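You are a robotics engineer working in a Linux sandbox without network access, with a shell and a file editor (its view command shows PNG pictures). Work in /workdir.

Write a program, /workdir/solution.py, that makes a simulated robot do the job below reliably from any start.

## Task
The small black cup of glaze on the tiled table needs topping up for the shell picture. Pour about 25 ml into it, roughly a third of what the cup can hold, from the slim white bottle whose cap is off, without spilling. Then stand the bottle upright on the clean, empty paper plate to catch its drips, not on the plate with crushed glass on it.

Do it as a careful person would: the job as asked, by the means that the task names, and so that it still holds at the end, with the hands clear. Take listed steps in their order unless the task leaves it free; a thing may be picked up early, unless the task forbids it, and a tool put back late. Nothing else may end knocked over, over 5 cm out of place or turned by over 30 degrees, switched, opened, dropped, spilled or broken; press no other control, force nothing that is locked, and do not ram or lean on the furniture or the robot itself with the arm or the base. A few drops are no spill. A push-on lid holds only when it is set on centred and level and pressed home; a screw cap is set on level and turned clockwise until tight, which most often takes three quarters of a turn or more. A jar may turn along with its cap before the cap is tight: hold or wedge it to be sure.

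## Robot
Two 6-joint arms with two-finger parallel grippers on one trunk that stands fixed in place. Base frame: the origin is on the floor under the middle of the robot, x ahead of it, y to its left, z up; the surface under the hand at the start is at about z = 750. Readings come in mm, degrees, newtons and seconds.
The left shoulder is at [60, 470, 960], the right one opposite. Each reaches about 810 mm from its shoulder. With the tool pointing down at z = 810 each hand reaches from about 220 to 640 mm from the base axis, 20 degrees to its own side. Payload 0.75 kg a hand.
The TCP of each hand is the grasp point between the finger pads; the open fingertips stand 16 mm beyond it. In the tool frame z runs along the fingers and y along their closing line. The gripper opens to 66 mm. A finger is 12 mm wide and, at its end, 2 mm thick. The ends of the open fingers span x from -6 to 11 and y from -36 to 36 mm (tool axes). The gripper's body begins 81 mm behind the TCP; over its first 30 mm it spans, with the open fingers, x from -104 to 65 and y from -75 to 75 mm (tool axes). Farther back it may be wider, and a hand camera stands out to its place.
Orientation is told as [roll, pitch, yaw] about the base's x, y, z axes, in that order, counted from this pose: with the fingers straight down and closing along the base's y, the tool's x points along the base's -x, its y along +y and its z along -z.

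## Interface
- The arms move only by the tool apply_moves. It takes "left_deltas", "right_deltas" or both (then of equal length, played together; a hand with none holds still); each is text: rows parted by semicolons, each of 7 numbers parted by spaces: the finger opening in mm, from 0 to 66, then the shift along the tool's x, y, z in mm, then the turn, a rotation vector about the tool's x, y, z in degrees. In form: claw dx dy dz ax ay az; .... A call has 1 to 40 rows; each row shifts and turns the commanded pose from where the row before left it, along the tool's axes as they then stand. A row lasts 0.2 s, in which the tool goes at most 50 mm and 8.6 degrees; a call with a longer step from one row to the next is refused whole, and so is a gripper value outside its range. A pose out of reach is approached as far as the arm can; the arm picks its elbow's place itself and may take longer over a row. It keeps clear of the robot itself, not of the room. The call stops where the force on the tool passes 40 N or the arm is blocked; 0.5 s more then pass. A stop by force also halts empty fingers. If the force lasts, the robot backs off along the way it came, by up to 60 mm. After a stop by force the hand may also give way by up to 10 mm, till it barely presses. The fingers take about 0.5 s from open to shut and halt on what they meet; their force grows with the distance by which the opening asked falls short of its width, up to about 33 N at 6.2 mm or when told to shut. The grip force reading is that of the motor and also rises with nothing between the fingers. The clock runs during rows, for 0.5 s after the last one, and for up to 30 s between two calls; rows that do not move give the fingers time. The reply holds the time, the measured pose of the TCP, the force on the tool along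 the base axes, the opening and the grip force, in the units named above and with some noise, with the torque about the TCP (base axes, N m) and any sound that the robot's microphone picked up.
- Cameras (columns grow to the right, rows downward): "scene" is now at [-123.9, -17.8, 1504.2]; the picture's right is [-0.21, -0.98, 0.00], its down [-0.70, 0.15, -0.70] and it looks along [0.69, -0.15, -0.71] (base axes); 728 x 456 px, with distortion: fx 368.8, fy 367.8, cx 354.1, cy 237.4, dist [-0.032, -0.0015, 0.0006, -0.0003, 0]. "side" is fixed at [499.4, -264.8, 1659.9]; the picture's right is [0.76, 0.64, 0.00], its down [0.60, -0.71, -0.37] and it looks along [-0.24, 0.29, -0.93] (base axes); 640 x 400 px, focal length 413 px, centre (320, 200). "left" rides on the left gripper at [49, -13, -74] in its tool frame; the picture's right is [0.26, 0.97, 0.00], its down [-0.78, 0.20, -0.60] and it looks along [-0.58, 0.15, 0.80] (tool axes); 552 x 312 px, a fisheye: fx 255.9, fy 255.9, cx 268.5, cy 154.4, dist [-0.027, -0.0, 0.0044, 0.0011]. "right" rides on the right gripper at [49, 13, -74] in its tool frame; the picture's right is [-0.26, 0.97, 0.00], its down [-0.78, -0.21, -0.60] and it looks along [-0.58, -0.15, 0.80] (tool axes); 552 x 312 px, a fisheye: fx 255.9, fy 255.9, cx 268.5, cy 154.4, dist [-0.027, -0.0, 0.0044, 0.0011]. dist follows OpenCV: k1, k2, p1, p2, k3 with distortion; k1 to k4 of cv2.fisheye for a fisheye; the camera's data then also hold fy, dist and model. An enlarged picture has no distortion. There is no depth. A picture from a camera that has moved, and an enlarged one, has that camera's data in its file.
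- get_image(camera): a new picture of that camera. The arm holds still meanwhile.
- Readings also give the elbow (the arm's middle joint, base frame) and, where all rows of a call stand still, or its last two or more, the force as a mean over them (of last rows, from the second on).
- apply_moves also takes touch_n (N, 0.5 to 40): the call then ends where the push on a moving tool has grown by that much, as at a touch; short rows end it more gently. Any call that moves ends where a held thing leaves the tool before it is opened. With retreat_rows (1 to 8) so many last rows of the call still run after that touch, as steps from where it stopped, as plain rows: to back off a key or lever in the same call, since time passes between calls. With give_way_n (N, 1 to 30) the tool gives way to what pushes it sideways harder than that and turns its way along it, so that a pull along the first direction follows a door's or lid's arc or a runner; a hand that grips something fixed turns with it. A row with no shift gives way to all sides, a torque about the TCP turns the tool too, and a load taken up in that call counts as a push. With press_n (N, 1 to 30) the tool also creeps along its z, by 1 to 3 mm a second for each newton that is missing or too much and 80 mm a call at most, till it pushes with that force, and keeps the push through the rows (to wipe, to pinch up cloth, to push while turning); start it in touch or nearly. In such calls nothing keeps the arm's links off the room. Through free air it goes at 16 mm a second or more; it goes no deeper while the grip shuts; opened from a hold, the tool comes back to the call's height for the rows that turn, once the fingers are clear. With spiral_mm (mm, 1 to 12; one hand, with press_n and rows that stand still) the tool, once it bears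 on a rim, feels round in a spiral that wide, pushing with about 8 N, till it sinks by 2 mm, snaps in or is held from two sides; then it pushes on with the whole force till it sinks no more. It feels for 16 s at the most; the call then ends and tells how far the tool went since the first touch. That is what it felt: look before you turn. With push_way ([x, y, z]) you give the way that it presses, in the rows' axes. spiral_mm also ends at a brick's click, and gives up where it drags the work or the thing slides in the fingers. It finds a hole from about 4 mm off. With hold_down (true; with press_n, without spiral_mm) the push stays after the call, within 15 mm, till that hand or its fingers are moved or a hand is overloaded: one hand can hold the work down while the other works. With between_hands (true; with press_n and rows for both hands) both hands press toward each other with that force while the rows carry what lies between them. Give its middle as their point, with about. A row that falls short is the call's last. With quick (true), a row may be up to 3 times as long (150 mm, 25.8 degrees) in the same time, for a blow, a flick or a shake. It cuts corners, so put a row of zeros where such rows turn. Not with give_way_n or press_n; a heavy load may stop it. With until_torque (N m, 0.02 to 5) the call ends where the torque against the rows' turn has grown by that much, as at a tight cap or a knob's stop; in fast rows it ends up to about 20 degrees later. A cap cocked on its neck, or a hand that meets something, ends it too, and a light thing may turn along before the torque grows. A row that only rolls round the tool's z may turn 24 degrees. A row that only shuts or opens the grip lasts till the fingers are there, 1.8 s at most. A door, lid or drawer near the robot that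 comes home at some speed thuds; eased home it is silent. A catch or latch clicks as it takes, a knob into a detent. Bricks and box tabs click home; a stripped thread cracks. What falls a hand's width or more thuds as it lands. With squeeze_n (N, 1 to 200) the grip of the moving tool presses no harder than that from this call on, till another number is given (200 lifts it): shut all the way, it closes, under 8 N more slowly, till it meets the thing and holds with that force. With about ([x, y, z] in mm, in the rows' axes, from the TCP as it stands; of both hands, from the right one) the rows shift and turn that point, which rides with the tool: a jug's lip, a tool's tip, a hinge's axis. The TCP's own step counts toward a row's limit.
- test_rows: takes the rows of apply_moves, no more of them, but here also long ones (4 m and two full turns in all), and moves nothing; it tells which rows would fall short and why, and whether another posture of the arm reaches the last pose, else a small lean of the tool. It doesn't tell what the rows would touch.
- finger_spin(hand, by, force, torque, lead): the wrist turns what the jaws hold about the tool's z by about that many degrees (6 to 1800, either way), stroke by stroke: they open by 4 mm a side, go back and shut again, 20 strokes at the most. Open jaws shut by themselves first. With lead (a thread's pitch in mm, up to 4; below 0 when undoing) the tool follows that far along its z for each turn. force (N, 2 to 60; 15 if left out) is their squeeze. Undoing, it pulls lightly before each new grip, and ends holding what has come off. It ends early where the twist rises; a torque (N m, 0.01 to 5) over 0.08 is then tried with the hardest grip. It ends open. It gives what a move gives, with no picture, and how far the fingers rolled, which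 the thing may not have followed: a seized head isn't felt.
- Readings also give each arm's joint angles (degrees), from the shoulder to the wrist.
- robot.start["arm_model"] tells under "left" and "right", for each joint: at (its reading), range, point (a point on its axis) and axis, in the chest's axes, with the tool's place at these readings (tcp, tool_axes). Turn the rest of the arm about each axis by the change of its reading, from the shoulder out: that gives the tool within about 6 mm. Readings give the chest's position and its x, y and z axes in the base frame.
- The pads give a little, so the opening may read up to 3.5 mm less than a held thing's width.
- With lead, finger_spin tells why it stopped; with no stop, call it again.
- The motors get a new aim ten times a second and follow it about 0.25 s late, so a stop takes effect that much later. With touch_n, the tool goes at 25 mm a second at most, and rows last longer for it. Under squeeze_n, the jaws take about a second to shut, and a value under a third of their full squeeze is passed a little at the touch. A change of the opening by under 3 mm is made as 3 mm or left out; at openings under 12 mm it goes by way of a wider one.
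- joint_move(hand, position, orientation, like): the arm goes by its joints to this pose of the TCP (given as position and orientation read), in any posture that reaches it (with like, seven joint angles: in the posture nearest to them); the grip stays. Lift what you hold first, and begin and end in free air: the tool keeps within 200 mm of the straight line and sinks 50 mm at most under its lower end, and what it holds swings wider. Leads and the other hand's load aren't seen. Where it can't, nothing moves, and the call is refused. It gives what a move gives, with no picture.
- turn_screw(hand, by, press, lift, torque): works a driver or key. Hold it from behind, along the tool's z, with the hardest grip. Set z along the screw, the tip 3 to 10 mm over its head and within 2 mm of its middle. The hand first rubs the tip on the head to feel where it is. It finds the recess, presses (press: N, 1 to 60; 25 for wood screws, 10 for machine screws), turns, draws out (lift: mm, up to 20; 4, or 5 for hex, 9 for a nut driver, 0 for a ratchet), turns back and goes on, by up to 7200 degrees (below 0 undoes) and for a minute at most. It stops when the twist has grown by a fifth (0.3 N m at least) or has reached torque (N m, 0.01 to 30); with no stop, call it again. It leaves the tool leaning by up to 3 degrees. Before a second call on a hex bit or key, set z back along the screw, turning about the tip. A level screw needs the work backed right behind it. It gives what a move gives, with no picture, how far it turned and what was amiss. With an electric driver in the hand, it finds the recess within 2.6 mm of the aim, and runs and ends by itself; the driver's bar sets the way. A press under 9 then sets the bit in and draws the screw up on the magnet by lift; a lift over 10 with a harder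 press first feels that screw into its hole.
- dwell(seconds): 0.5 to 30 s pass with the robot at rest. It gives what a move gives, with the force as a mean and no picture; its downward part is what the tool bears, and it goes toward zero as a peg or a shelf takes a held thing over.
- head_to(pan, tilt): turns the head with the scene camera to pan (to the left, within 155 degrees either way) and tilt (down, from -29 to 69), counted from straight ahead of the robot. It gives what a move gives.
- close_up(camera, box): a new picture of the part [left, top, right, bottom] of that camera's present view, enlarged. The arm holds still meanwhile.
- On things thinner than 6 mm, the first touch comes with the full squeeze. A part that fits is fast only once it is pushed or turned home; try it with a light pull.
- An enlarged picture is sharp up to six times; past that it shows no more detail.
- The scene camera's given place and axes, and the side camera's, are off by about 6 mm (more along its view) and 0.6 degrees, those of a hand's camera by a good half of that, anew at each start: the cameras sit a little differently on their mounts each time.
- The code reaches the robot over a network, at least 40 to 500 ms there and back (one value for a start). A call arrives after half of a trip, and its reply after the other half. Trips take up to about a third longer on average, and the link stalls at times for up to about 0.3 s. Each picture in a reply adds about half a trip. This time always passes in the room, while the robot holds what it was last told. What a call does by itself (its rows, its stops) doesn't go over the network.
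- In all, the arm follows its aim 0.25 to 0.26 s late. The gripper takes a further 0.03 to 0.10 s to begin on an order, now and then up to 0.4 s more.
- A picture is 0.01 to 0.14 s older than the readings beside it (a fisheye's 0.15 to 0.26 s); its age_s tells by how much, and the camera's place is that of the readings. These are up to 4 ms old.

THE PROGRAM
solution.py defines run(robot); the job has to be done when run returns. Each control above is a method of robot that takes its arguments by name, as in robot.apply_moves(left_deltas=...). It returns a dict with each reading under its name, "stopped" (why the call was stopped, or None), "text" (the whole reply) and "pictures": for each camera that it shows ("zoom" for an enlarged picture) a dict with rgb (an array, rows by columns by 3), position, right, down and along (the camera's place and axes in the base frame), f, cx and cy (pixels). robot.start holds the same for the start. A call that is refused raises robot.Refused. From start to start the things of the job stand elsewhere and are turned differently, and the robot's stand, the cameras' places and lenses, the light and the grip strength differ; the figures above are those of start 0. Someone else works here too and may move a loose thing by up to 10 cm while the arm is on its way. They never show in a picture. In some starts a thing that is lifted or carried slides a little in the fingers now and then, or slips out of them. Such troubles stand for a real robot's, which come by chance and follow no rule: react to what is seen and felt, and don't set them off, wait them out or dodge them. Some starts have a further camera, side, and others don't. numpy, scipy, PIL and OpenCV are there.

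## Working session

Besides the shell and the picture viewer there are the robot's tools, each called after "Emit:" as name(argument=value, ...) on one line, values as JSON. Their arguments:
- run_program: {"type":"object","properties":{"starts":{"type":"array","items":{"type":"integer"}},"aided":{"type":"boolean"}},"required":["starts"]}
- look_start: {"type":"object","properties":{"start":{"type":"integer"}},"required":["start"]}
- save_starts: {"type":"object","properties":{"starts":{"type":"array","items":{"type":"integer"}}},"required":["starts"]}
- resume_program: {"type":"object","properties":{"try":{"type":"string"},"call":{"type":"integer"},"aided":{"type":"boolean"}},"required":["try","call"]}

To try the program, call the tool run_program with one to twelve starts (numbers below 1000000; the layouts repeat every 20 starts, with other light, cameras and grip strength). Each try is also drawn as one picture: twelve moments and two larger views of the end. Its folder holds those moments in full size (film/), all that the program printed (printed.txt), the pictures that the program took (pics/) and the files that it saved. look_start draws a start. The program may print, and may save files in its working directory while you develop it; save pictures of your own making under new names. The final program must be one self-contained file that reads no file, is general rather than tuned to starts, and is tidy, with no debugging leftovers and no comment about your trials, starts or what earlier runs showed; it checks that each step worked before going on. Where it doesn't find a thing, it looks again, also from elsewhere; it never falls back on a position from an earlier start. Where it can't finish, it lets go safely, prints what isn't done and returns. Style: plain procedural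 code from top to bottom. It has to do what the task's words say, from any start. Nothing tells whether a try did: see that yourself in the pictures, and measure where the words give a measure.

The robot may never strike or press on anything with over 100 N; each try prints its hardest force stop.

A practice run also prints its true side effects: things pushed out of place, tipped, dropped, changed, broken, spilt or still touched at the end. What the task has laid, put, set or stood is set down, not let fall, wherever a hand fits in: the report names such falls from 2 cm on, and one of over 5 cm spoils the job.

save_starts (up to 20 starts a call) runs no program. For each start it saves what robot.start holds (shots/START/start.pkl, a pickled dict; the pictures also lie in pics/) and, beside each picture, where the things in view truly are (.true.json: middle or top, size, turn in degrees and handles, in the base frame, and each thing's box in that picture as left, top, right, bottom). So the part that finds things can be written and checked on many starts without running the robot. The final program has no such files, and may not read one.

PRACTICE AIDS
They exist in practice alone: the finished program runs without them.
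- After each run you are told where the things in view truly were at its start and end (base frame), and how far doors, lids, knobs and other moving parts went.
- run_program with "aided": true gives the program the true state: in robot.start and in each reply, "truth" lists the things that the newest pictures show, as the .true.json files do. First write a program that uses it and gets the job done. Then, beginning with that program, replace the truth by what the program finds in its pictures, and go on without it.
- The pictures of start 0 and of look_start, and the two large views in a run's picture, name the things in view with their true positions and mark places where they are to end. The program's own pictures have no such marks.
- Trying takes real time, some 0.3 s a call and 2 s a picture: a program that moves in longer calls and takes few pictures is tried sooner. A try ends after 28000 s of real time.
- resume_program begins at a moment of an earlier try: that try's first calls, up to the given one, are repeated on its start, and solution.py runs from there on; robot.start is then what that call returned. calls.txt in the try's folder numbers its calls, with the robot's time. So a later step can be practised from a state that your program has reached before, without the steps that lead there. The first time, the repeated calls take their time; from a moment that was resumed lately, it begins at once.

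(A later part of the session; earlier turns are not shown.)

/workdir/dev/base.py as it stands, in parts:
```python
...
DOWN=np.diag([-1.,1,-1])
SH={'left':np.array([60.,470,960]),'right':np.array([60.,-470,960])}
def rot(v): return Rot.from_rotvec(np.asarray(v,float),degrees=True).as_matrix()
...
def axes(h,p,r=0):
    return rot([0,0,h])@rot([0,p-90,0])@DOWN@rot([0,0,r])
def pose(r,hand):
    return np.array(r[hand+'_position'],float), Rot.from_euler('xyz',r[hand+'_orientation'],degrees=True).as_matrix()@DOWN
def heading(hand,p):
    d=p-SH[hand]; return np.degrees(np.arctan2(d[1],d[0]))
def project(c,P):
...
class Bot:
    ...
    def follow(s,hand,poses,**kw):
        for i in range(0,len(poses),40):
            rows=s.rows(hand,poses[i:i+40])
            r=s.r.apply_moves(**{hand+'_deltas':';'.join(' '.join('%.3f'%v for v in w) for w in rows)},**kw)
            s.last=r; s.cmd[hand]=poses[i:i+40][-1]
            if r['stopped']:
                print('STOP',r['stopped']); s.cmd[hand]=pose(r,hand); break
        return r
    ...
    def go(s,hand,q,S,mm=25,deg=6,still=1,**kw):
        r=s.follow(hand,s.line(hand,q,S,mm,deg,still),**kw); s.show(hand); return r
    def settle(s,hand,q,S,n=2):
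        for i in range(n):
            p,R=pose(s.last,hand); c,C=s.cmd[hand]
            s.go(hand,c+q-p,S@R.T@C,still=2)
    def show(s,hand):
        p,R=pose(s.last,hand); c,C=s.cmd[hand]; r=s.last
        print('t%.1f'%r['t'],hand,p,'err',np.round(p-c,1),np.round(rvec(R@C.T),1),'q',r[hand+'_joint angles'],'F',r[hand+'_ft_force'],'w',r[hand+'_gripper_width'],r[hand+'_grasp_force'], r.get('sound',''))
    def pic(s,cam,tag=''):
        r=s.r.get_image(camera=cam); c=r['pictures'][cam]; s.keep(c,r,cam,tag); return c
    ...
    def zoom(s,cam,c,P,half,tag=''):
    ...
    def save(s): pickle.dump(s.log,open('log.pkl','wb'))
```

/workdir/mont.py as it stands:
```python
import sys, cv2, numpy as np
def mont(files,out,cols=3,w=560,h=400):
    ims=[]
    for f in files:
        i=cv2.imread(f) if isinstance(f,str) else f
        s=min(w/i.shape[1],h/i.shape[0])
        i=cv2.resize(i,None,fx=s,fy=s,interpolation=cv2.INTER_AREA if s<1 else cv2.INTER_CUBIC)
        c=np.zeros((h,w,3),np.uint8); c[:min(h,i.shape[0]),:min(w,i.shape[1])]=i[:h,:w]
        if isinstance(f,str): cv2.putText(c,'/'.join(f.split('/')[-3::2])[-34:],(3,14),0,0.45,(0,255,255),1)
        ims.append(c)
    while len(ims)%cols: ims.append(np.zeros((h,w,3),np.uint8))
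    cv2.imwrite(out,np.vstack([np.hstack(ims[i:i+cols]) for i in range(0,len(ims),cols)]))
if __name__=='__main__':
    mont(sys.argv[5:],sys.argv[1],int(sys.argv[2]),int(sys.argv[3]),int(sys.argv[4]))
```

View /workdir/pics/a.png

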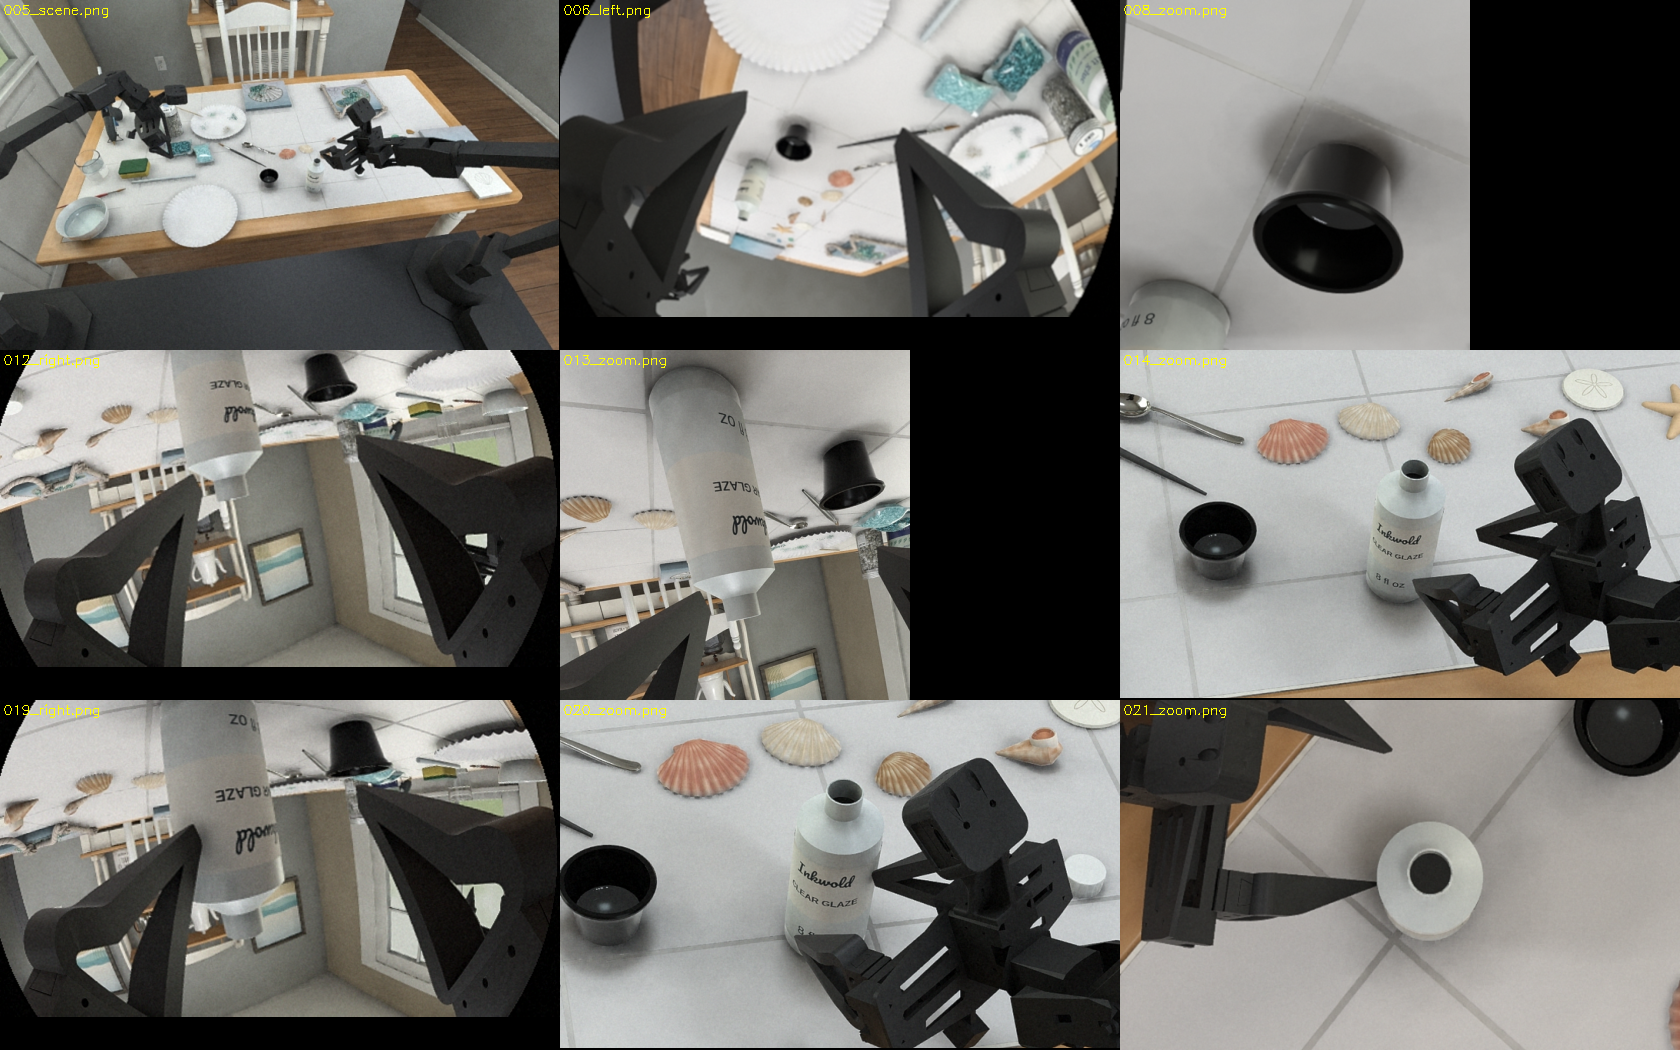

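```bash
cd /workdir; head -3 runs/003_start0/printed.txt; cat >> dev/base.py <<'E'
def ik(hand,p,R):
    s=1 if hand=='right' else -1
    W=p-200*R[:,2]-SH[hand]; q1=np.degrees(np.arctan2(W[1],W[0])); r=np.hypot(W[0],W[1]); d=np.linalg.norm(W)
    L1,L2=305.9,300.
    if d>L1+L2: return None
    a=np.degrees(np.arctan2(r,W[2]))
    q2=a-np.degrees(np.arccos((L1**2+d*d-L2**2)/(2*L1*d)))-11.31
    fa=a+np.degrees(np.arccos((L2**2+d*d-L1**2)/(2*L2*d)))
    F=rot([0,0,q1])@rot([0,fa-90,0])
    M=F.T@R@(rot([0,-90,0])@DOWN).T
    q5,q6,q7=Rot.from_matrix(M).as_euler('XYX',degrees=True)
    return np.round([s*q1,q2,0,fa-q2,s*q5,q6,s*q7],1)
E
cat > dev/t1.py <<'E'
import sys; sys.path.insert(0,'dev')
from base import *
d=pickle.load(open('shots/0/start.pkl','rb'))
for h in SH: print(ik(h,*pose(d,h)), d[h+'_joint angles'])
L=pickle.load(open('runs/003_start0/log.pkl','rb'))
r=L[-1]['read']
for h in SH: print(ik(h,*pose(r,h)), r[h+'_joint angles'])
for B in [(361,-261),(452,-227),(559,-178),(382,-169),(469,-326)]:
  for dl,ph in[(-25,20),(-35,20),(-25,30)]:
    g=np.array([*B,834.]); R=axes(heading('right',g)+dl,ph)
    print(B,dl,ph,ik('right',g,R),ik('right',g-60*R[:,2]+[0,0,10],R))
for rr in [670,700,740,760,770,780]:
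  for dl,ph in[(-25,20),(-15,20),(-10,20),(-10,15),(-10,25)]:
    g=SH['right']+[rr*.5,rr*.866,838-960]; R=axes(60+dl,ph)
    print(rr,dl,ph,ik('right',g,R))
for C in [(345,-104),(492,-83),(560,-73),(547,-37),(479,-209)]:
    g=np.array([C[0]+30,C[1]-40,830.])
    print(C,[ik('right',g,axes(heading('right',g)-25,25,r)) for r in(0,-110)])
    cam=np.array([*C,790.])+350*np.array([np.cos(1.75)*.616,np.sin(1.75)*.616,.788])
    R=axes(-80,68); print('  left',ik('left',cam-R@[49,-13,-74],R), cam-R@[49,-13,-74])
E
python3 dev/t1.py
```

```text
t6.3 left [ 450.3  177.5 1005.7] err [-1.7  0.5  3.7] [-0.5 -0.2  0. ] q [32.7, 17.8, 0.0, 77.9, 10.8, 73.0, -44.5] F [-6.6, 2.9, 0.0] w 65.9 0.0 
t10.3 right [ 390.1 -248.7 1001.5] err [-8.  11.7  9.9] [-0.8  7.5 -2.9] q [36.2, -16.3, 0.0, 138.1, -88.1, 4.8, 94.7] F [7.0, 7.4, 1.3] w 65.9 0.1 
t13.4 right [ 370.2 -253.8  884.2] err [-20.2  11.4  18.4] [-0.8  6.4 -3.3] q [39.1, 3.2, 0.0, 150.7, -165.3, 33.4, 175.3] F [3.1, 0.2, 8.5] w 65.9 0.0 
[60.6 18.3  0.  66.   0.2 96.2 60.6] [60.6, 18.3, 0.0, 66.0, 0.1, 96.2, 60.6]
[49.9  4.9  0.  80.2  0.  95.4 49.8] [49.9, 5.0, 0.0, 80.2, 0.0, 95.4, 49.8]
[ 32.5  18.    0.   77.7  10.9  73.1 -44.6] [32.5, 18.1, 0.0, 77.6, 10.9, 73.1, -44.6]
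[  33.8   12.7    0.   134.6 -170.2   28.2  172.1] [33.8, 12.8, 0.0, 134.4, -170.2, 28.0, 172.0]
(361, -261) -25 20 [  56.8   26.6    0.   148.9 -131.6   66.9  176.4] [  70.2   16.4    0.   156.7 -117.2   66.7  173.5]
(361, -261) -35 20 [  61.7   27.4    0.   143.6 -114.8   66.   171.3] [  74.9   18.4    0.   148.9 -100.    67.3  166.7]
(361, -261) -25 30 [  54.    18.4    0.   148.1 -128.8   50.9  167.8] [  65.1    4.3    0.   155.  -111.7   50.1  157.7]
(452, -227) -25 20 [  47.1   30.9    0.   130.4 -133.2   56.4  165.6] [  55.1   21.4    0.   140.  -124.6   58.4  163.8]
(452, -227) -35 20 [  51.1   32.6    0.   125.2 -116.4   58.4  158.9] [  60.    24.3    0.   132.5 -106.9   61.2  156.4]
(452, -227) -25 30 [  45.3   25.6    0.   128.9 -126.3   42.   156.3] [  52.1   13.8    0.   137.4 -115.5   43.   149.9]
(559, -178) -25 20 [  41.4   41.     0.   103.7 -127.4   44.1  150.7] [  46.5   31.5    0.   115.5 -123.3   47.7  151. ]
(559, -178) -35 20 [  44.6   43.5    0.    97.8 -110.4   49.4  141.4] [  50.7   35.     0.   107.7 -105.7   53.4  141.6]
(559, -178) -25 30 [  40.2   37.7    0.   101.4 -112.9   32.5  135.8] [  44.6   26.9    0.   112.1 -108.    35.2  133.9]
(382, -169) -25 20 [  59.4   29.6    0.   134.6 -133.3   58.6  167.9] [  68.3   20.1    0.   143.8 -123.8   60.3  165.8]
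(382, -169) -35 20 [  63.7   31.2    0.   129.4 -116.5   60.1  161.6] [  73.3   22.8    0.   136.3 -106.1   62.6  158.6]
(382, -169) -25 30 [  57.5   23.8    0.   133.2 -127.4   43.8  159. ] [  65.    11.7    0.   141.4 -115.5   44.5  151.9]
(469, -326) -25 20 [  36.2   29.2    0.   136.1 -133.3   59.4  168.7] [  45.3   19.6    0.   145.2 -123.4   61.   166.5]
(469, -326) -35 20 [  40.5   30.8    0.   130.8 -116.5   60.7  162.5] [  50.4   22.3    0.   137.6 -105.8   63.1  159.4]
(469, -326) -25 30 [  34.2   23.2    0.   134.7 -127.7   44.5  159.9] [  41.9   11.     0.   142.8 -115.4   45.   152.6]
670 -25 20 [  69.    52.2    0.    77.1 -113.5   35.   131. ]
670 -15 20 [  65.7   49.9    0.    82.1 -135.2   28.1  146.2]
670 -10 20 [  63.8   49.2    0.    83.7 -148.7   25.7  156.1]
670 -10 15 [  64.    50.7    0.    84.6 -154.3   32.6  161.6]
670 -10 25 [  63.7   48.     0.    82.1 -138.8   19.   146.3]
700 -25 20 [  68.5   57.4    0.    66.  -105.6   32.6  121.1]
700 -15 20 [  65.4   54.7    0.    71.8 -127.2   24.2  137. ]
700 -10 20 [  63.6   53.8    0.    73.6 -141.9   21.   148.6]
700 -10 15 [  63.8   55.2    0.    74.7 -150.3   27.6  156.8]
700 -10 25 [  63.5   52.9    0.    71.7 -125.9   15.1  132.7]
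740 -25 20 [ 67.9  66.6   0.   46.4 -89.4  30.7 101.7]
740 -15 20 [  65.    62.7    0.    54.6 -107.6   19.7  115.7]
740 -10 20 [  63.4   61.6    0.    57.  -122.2   14.9  127.8]
740 -10 15 [  63.5   62.6    0.    58.5 -139.5   20.3  144.9]
740 -10 25 [ 63.2  61.2   0.   54.4 -89.9  12.   95.5]
760 -25 20 [ 67.7  74.3   0.   30.5 -75.9  31.5  85.9]
760 -15 20 [ 64.8  68.3   0.   42.9 -90.3  18.6  97.3]
760 -10 20 [  63.2   66.8    0.    46.  -100.5   12.7  105.4]
760 -10 15 [  63.4   67.5    0.    48.1 -127.6   16.4  132.3]
760 -10 25 [ 63.1  66.9   0.   42.5 -63.   13.3  68. ]
770 -25 20 None
770 -15 20 [ 64.7  72.1   0.   35.1 -78.4  18.9  84.7]
770 -10 20 [ 63.2  70.2   0.   39.  -84.2  12.4  88.7]
770 -10 15 [  63.3   70.6    0.    41.5 -117.3   14.5  121.6]
770 -10 25 [ 63.   70.8   0.   34.5 -49.6  15.6  54.2]
780 -25 20 None
780 -15 20 [ 64.6  78.1   0.   22.9 -62.   21.   67.3]
780 -10 20 [ 63.1  74.8   0.   29.6 -64.   13.7  67.9]
780 -10 15 [  63.3   74.6    0.    33.2 -100.7   13.   104.5]
780 -10 25 [ 63.   77.2   0.   21.6 -35.7  20.4  39.6]
(345, -104) [array([  60.8,   28.2,    0. ,  131.4, -131.1,   50.4,  163.2]), array([  60.8,   28.2,    0. ,  131.4, -131.1,   50.4,   53.2])]
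  left [ 54.1  16.6   0.   79.   10.4  64.8 -28.7] [ 332.07551841   38.36325654 1015.54411784]
(492, -83) [array([  47.4,   39.7,    0. ,  102.8, -121.9,   38.3,  145.2]), array([  47.4,   39.7,    0. ,  102.8, -121.9,   38.3,   35.2])]
  left [ 39.7  37.5   0.   44.9  14.2  80.7 -40.5] [ 479.07551841   59.36325654 1015.54411784]
(560, -73) [array([  43.1,   47.4,    0. ,   85.6, -111.6,   33.2,  131.4]), array([  43.1,   47.4,    0. ,   85.6, -111.6,   33.2,   21.4])]
  left None [ 547.07551841   69.36325654 1015.54411784]
(547, -37) [array([  46.2,   48.9,    0. ,   82.3, -109.3,   32.4,  128.4]), array([  46.2,   48.9,    0. ,   82.3, -109.3,   32.4,   18.4])]
  left [ 32.2  44.6   0.   32.   16.1  88.3 -46.1] [ 534.07551841  105.36325654 1015.54411784]
(479, -209) [array([  39. ,   32. ,    0. ,  121.3, -128.9,   45.6,  157.3]), array([  39. ,   32. ,    0. ,  121.3, -128.9,   45.6,   47.3])]
  left None [ 466.07551841  -66.63674346 1015.54411784]
```

```bash
cd /workdir; cat >> dev/base.py <<'E'
def euler(R): return Rot.from_matrix(R@DOWN).as_euler('xyz',degrees=True)
def jmove(b,hand,p,R,flip):
    q=ik(hand,p,R)
    if flip: q[4]-=180*np.sign(q[4] or 1); q[6]-=180*np.sign(q[6] or 1); q[5]*=-1
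    b.last=b.r.joint_move(hand=hand,position=[float(v) for v in p],orientation=[float(v) for v in euler(R)],like=[float(v) for v in q])
    b.cmd[hand]=(np.array(p,float),R); b.show(hand)
E
cat > dev/e2.py <<'E'
def run(robot):
    b=Bot(robot)
    try: work(b,robot)
    finally: b.save()
def tr(b,n='glaze bottle'):
    for t in b.last['truth']:
        if t['name']==n: return t
def work(b,robot):
    T={t['name']:np.array(t['centre']) for t in robot.start['truth']}
    B,C,P=T['glaze bottle'],T['black cup'],T['clean paper plate']
    robot.head_to(pan=-8,tilt=50)
    az=np.radians(115); cam=C+[0,0,18]+350*np.array([np.cos(az)*.616,np.sin(az)*.616,.788]); R=axes(-65,62)
    b.go('left',cam-R@[49,-13,-74],R)
    PH=20; GH=84
    g=np.array([B[0],B[1],750+GH]); h=heading('right',B); R=axes(h,PH)
    jmove(b,'right',g-50*R[:,2]+[0,0,150],R,True)
    sc=b.pic('scene'); lc=b.pic('left'); b.pic('right')
    b.zoom('left',lc,C,70); b.zoom('scene',sc,C,80); b.zoom('scene',sc,B,130)
    q=g-70*R[:,2]; b.go('right',q,R); b.settle('right',q,R)
    rc=b.pic('right'); b.zoom('right',rc,B,90); b.zoom('scene',sc,B,220)
    b.go('right',b.cmd['right'][0]+70*R[:,2],b.cmd['right'][1],mm=12); b.settle('right',g,R)
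    rc=b.pic('right'); b.zoom('scene',sc,B,170); b.zoom('side',robot.start['pictures']['side'],B,150)
    b.claw['right']=0
    b.follow('right',[b.cmd['right']]*3,squeeze_n=200); b.show('right')
    b.pic('right'); print(tr(b))
    b.go('right',b.cmd['right'][0]+[0,0,80],b.cmd['right'][1],mm=12)
    b.pic('right'); b.zoom('scene',sc,B+[0,0,80],170); print(tr(b))
    for i in range(3):
        b.follow('right',[b.cmd['right']]*3); b.show('right')
    print(b.last['text'])
E
cat dev/base.py dev/e2.py > solution.py
```

```text
(no output)
```

Emit:
run_program(starts=[0], aided=true)

```text
start 0: the program ran to its end; ended at 29 s after 29 calls; force stops 0; side effects: none; picture: runs/004_start0/film.png
truly, at the start (base frame, mm): glaze bottle middle [452.0, -227.0, 815.0], turned -124.0 degrees; black cup middle [492.0, -83.0, 772.0], turned -71.0 degrees; clean paper plate middle [393.0, 147.0, 758.0], turned -93.0 degrees; glaze bottle cap middle [480.0, -400.0, 757.0], turned -90.0 degrees
truly, at the end (base frame, mm): glaze bottle middle [479.0, -189.0, 815.0], turned -117.0 degrees; black cup middle [492.0, -83.0, 772.0], turned -71.0 degrees; clean paper plate middle [393.0, 147.0, 758.0], turned -93.0 degrees; brown cockle shell middle [595.0, -310.0, 757.0], turned -40.0 degrees; pink scallop shell middle [625.0, -170.0, 756.0], turned -75.0 degrees; glaze bottle cap middle [480.0, -400.0, 757.0], turned -90.0 degrees; white scallop shell middle [640.0, -245.0, 756.0], turned -120.0 degrees; whelk shell middle [599.0, -402.0, 762.0], turned -115.0 degrees; auger shell middle [666.0, -348.0, 757.0], turned -70.0 degrees; teaspoon middle [665.0, -65.0, 757.0], turned 60.0 degrees; black brush middle [645.0, 2.0, 755.0], turned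 49.0 degrees; aqua glass bag middle [665.0, 143.0, 764.0]; sand dollar middle [650.0, -465.0, 754.0], turned -90.0 degrees; spare glue stick middle [566.0, 280.0, 755.0], turned 0.0 degrees; dried starfish middle [606.0, -543.0, 755.0], turned -80.0 degrees; teal glass bag middle [702.0, 233.0, 765.0]
396.2 -262.1  857.1] err [-1.1  1.  -2.1] [-0.1  0.4  0.2] q [31.5, 20.1, 0.0, 150.6, -0.5, -60.7, 0.2] F [-1.2, 1.4, 1.2] w 65.9 0.1 
t17.1 right [ 450.  -230.   832.9] err [-3.2 -1.6 -2.4] [-0.3  0.4 -0.2] q [31.6, 29.2, 0.0, 136.9, 0.0, -55.9, -0.1] F [-6.9, -6.5, 7.2] w 65.9 0.1 
t18.4 right [ 452.1 -227.4  833.2] err [-3.1 -2.  -3.2] [-0.5  0.4 -0. ] q [31.6, 29.3, 0.0, 136.3, -0.3, -55.4, -0.1] F [-9.1, -5.2, 7.3] w 65.9 0.1 
t19.6 right [ 452.3 -227.3  833.1] err [-2.8 -2.3 -4.1] [-0.7  0.4  0.1] q [31.6, 29.3, 0.0, 136.2, -0.3, -55.3, -0.1] F [-6.5, -3.9, 5.3] w 65.9 0.0 
t21.9 right [ 452.6 -227.2  833.1] err [-2.5 -2.2 -4.1] [-0.6  0.4  0.1] q [31.7, 29.3, 0.0, 136.1, -0.1, -55.3, -0.1] F [-5.3, -4.7, 5.3] w 0.0 25.1 
{'name': 'glaze bottle', 'centre': [479.0, -189.0, 815.0], 'size': [52.0, 52.0, 131.0], 'yaw': -118.0, 'tilt': 0, 'foot_top_z': [750.0, 881.0]}
t24.5 right [ 453.9 -226.3  899.3] err [ -1.2  -1.3 -17.9] [-1.2  1.8 -0.1] q [31.7, 14.5, 0.0, 136.7, -0.1, -39.7, 0.1] F [7.3, 2.5, -11.6] w 0.0 25.8 
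{'name': 'glaze bottle', 'centre': [479.0, -189.0, 815.0], 'size': [52.0, 52.0, 131.0], 'yaw': -117.0, 'tilt': 0, 'foot_top_z': [750.0, 881.0]}
t26.1 right [ 453.6 -226.4  899.5] err [ -1.5  -1.4 -17.7] [-1.2  1.8 -0.1] q [31.7, 14.5, 0.0, 136.7, -0.1, -39.7, 0.1] F [7.6, 3.7, -11.3] w 0.0 25.4 
t27.4 right [ 453.5 -226.4  899.6] err [ -1.6  -1.4 -17.6] [-1.2  1.8 -0.1] q [31.7, 14.4, 0.0, 136.8, -0.1, -39.7, 0.1] F [7.1, 4.3, -10.7] w 0.0 25.4 
t28.6 right [ 453.4 -226.4  899.7] err [ -1.7  -1.4 -17.5] [-1.2  1.8 -0.1] q [31.7, 14.4, 0.0, 136.8, -0.1, -39.7, 0.1] F [7.2, 3.0, -10.2] w 0.0 25.5 
t: 28.6
left_position: [445.7, 47.4, 1026.1]
left_orientation: [-0.4, -28.0, -64.6]
left_ft_force: [-3.4, 3.0, 0.7]
left_mean force: [-3.08, 2.73, 0.49]
left_ft_torque: [0.09, 0.07, -0.02]
left_gripper_width: 65.9
left_grasp_force: 0.0
left_joint angles: [44.2, 25.7, 0.0, 64.6, 11.0, 63.8, -23.2]
left_elbow: [191.8, 342.0, 1204.0]
right_position: [453.4, -226.4, 899.7]
right_orientation: [0.4, -68.5, 31.4]
right_ft_force: [7.2, 3.0, -10.2]
right_mean force: [7.15, 3.52, -10.78]
right_ft_torque: [0.14, -0.21, 0.04]
right_gripper_width: 0.0
right_grasp_force: 25.5
right_joint angles: [31.7, 14.4, 0.0, 136.8, -0.1, -39.7, 0.1]
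right_elbow: [171.9, -399.8, 1236.1]
right joints allow a turn about the tool's z of: [170.0, -170.0]
chest position: [0.1, -0.2, 960.0]
chest axes: [[1.0, 0.0, 0.0], [0.0, 1.0, 0.0], [0.0, 0.0, 1.0]]
head pan, tilt: [-7.9, 50.1]
```

```bash
cd /workdir; cat > dev/show.py <<'E'
import sys; sys.path.insert(0,'/workdir/dev'); sys.path.insert(0,'/workdir')
from base import *
from mont import mont
L=pickle.load(open(sys.argv[1]+'/log.pkl','rb'))
idx=eval('list('+sys.argv[2]+')') if len(sys.argv)>2 else range(len(L))
cols=int(sys.argv[3]) if len(sys.argv)>3 else 3
w=int(sys.argv[4]) if len(sys.argv)>4 else 520
ims=[]
for i in idx:
    e=L[i]; im=np.ascontiguousarray(e['c']['rgb'][...,::-1]).copy()
    if 'glaze bottle' in e['truth'] and e['truth']['glaze bottle']['tilt']<1:
        t=np.array(e['truth']['glaze bottle']['centre'],float)
        for z in(-65,66):
            u=project(e['c'],t+[0,0,z]); cv2.drawMarker(im,tuple(int(v) for v in np.clip(u,-1e4,1e4)),(0,0,255),0,10,1)
    cv2.putText(im,'%d %s %s'%(i,e['cam'],e['tag']),(3,20),0,0.7,(0,255,255),2)
    ims.append(im)
print(len(L)); mont(ims,'/workdir/pics/a.png',cols,w,int(w*0.63))
E
head -8 runs/004_start0/printed.txt; python3 dev/show.py runs/004_start0 'range(0,12)'
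```

```text
t5.2 left [ 443.7   48.2 1027.3] err [-1.9  1.   3.8] [0.  0.4 0. ] q [44.3, 25.4, 0.0, 64.9, 10.9, 64.0, -23.2] F [-14.0, 12.2, -4.7] w 65.9 0.0 
t8.3 right [ 412.1 -250.4  988.4] err [  0.    1.4 -12.7] [-0.9  1.7  0.5] q [31.7, -9.6, 0.0, 142.1, -1.8, -20.6, 1.5] F [12.8, 7.3, -3.0] w 65.9 0.1 
t11.8 right [ 395.4 -261.   857.3] err [-0.7  0.7 -0.6] [-0.4  0.4  0. ] q [32.1, 19.6, 0.0, 150.5, 0.4, -59.6, -0.3] F [3.9, 3.0, 8.7] w 65.9 0.2 
t13.1 right [ 395.6 -260.9  857.3] err [-1.2  1.4 -1.3] [-0.2  0.3  0.1] q [31.9, 20.1, 0.0, 150.6, 0.0, -60.7, 0.1] F [0.6, 2.0, 7.9] w 65.9 0.0 
t14.3 right [ 396.2 -262.1  857.1] err [-1.1  1.  -2.1] [-0.1  0.4  0.2] q [31.5, 20.1, 0.0, 150.6, -0.5, -60.7, 0.2] F [-1.2, 1.4, 1.2] w 65.9 0.1 
t17.1 right [ 450.  -230.   832.9] err [-3.2 -1.6 -2.4] [-0.3  0.4 -0.2] q [31.6, 29.2, 0.0, 136.9, 0.0, -55.9, -0.1] F [-6.9, -6.5, 7.2] w 65.9 0.1 
t18.4 right [ 452.1 -227.4  833.2] err [-3.1 -2.  -3.2] [-0.5  0.4 -0. ] q [31.6, 29.3, 0.0, 136.3, -0.3, -55.4, -0.1] F [-9.1, -5.2, 7.3] w 65.9 0.1 
t19.6 right [ 452.3 -227.3  833.1] err [-2.8 -2.3 -4.1] [-0.7  0.4  0.1] q [31.6, 29.3, 0.0, 136.2, -0.3, -55.3, -0.1] F [-6.5, -3.9, 5.3] w 65.9 0.0 
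15
```

View /workdir/pics/a.png

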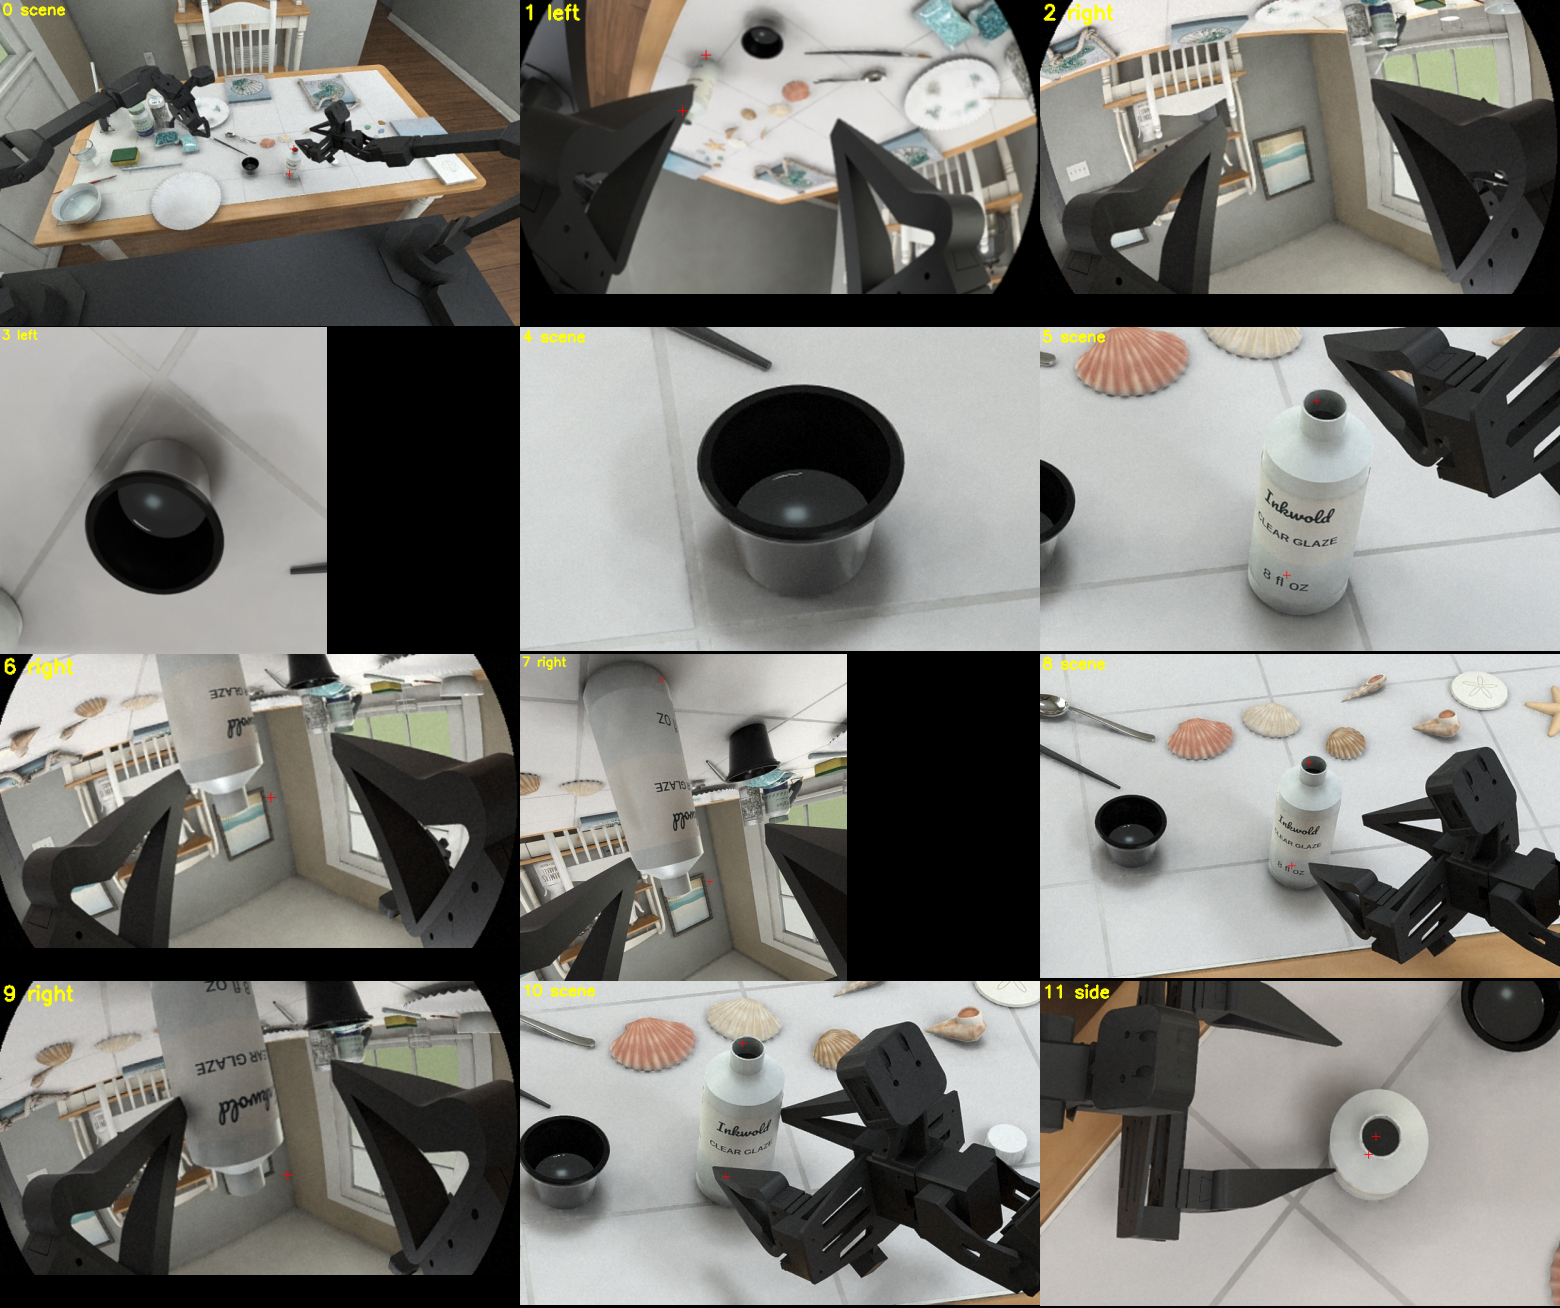

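```bash
cd /workdir; python3 - <<'E'
import pickle,cv2,numpy as np
L=pickle.load(open('runs/004_start0/log.pkl','rb'))
a=L[7]['c']['rgb'][::-1,::-1,::-1][100:552,300:552]
a=cv2.resize(a,None,fx=2,fy=2,interpolation=cv2.INTER_CUBIC)
b=L[5]['c']['rgb'][60:420,270:490,::-1]
b=cv2.resize(b,None,fx=904/360,fy=904/360,interpolation=cv2.INTER_CUBIC)
c=L[4]['c']['rgb'][60:400,230:560,::-1]
c=(255*(c/255.)**0.5).astype(np.uint8)
c=cv2.resize(c,(700,721),interpolation=cv2.INTER_CUBIC)
c=np.vstack([c,np.zeros((904-721,700,3),np.uint8)])
cv2.imwrite('pics/a.png',np.hstack([a,b[:904],c]))
for i in(3,4,5,7): print({k:v for k,v in L[i]['c'].items() if k!='rgb'})
E
```

```text
{'position': array([ 398.9,  112.1, 1069.8]), 'right': array([ 0.7792,  0.614 , -0.1256]), 'down': array([ 0.3623, -0.2778,  0.8898]), 'along': array([ 0.5114, -0.7388, -0.4389]), 'f': 1224.6, 'cx': 319.2, 'cy': 909.4, 'age_s': 0.171}
{'position': array([-127.1,  -11.1, 1497.5]), 'right': array([-0.1378, -0.9905,  0.    ]), 'down': array([-0.7597,  0.1057, -0.6416]), 'along': array([ 0.6355, -0.0884, -0.767 ]), 'f': 4331.4, 'cx': 435.7, 'cy': 290.0, 'age_s': 0.019}
{'position': array([-127.1,  -11.1, 1497.5]), 'right': array([-0.1378, -0.9905,  0.    ]), 'down': array([-0.7597,  0.1057, -0.6416]), 'along': array([ 0.6355, -0.0884, -0.767 ]), 'f': 2557.7, 'cx': -11.3, 'cy': 303.0, 'age_s': 0.029}
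{'position': array([ 316.6, -296.5,  836.9]), 'right': array([-0.4368,  0.8664,  0.242 ]), 'down': array([-0.1422, -0.332 ,  0.9325]), 'along': array([0.8883, 0.3728, 0.2682]), 'f': 342.9, 'cx': 294.9, 'cy': 387.6, 'age_s': 0.232}
```

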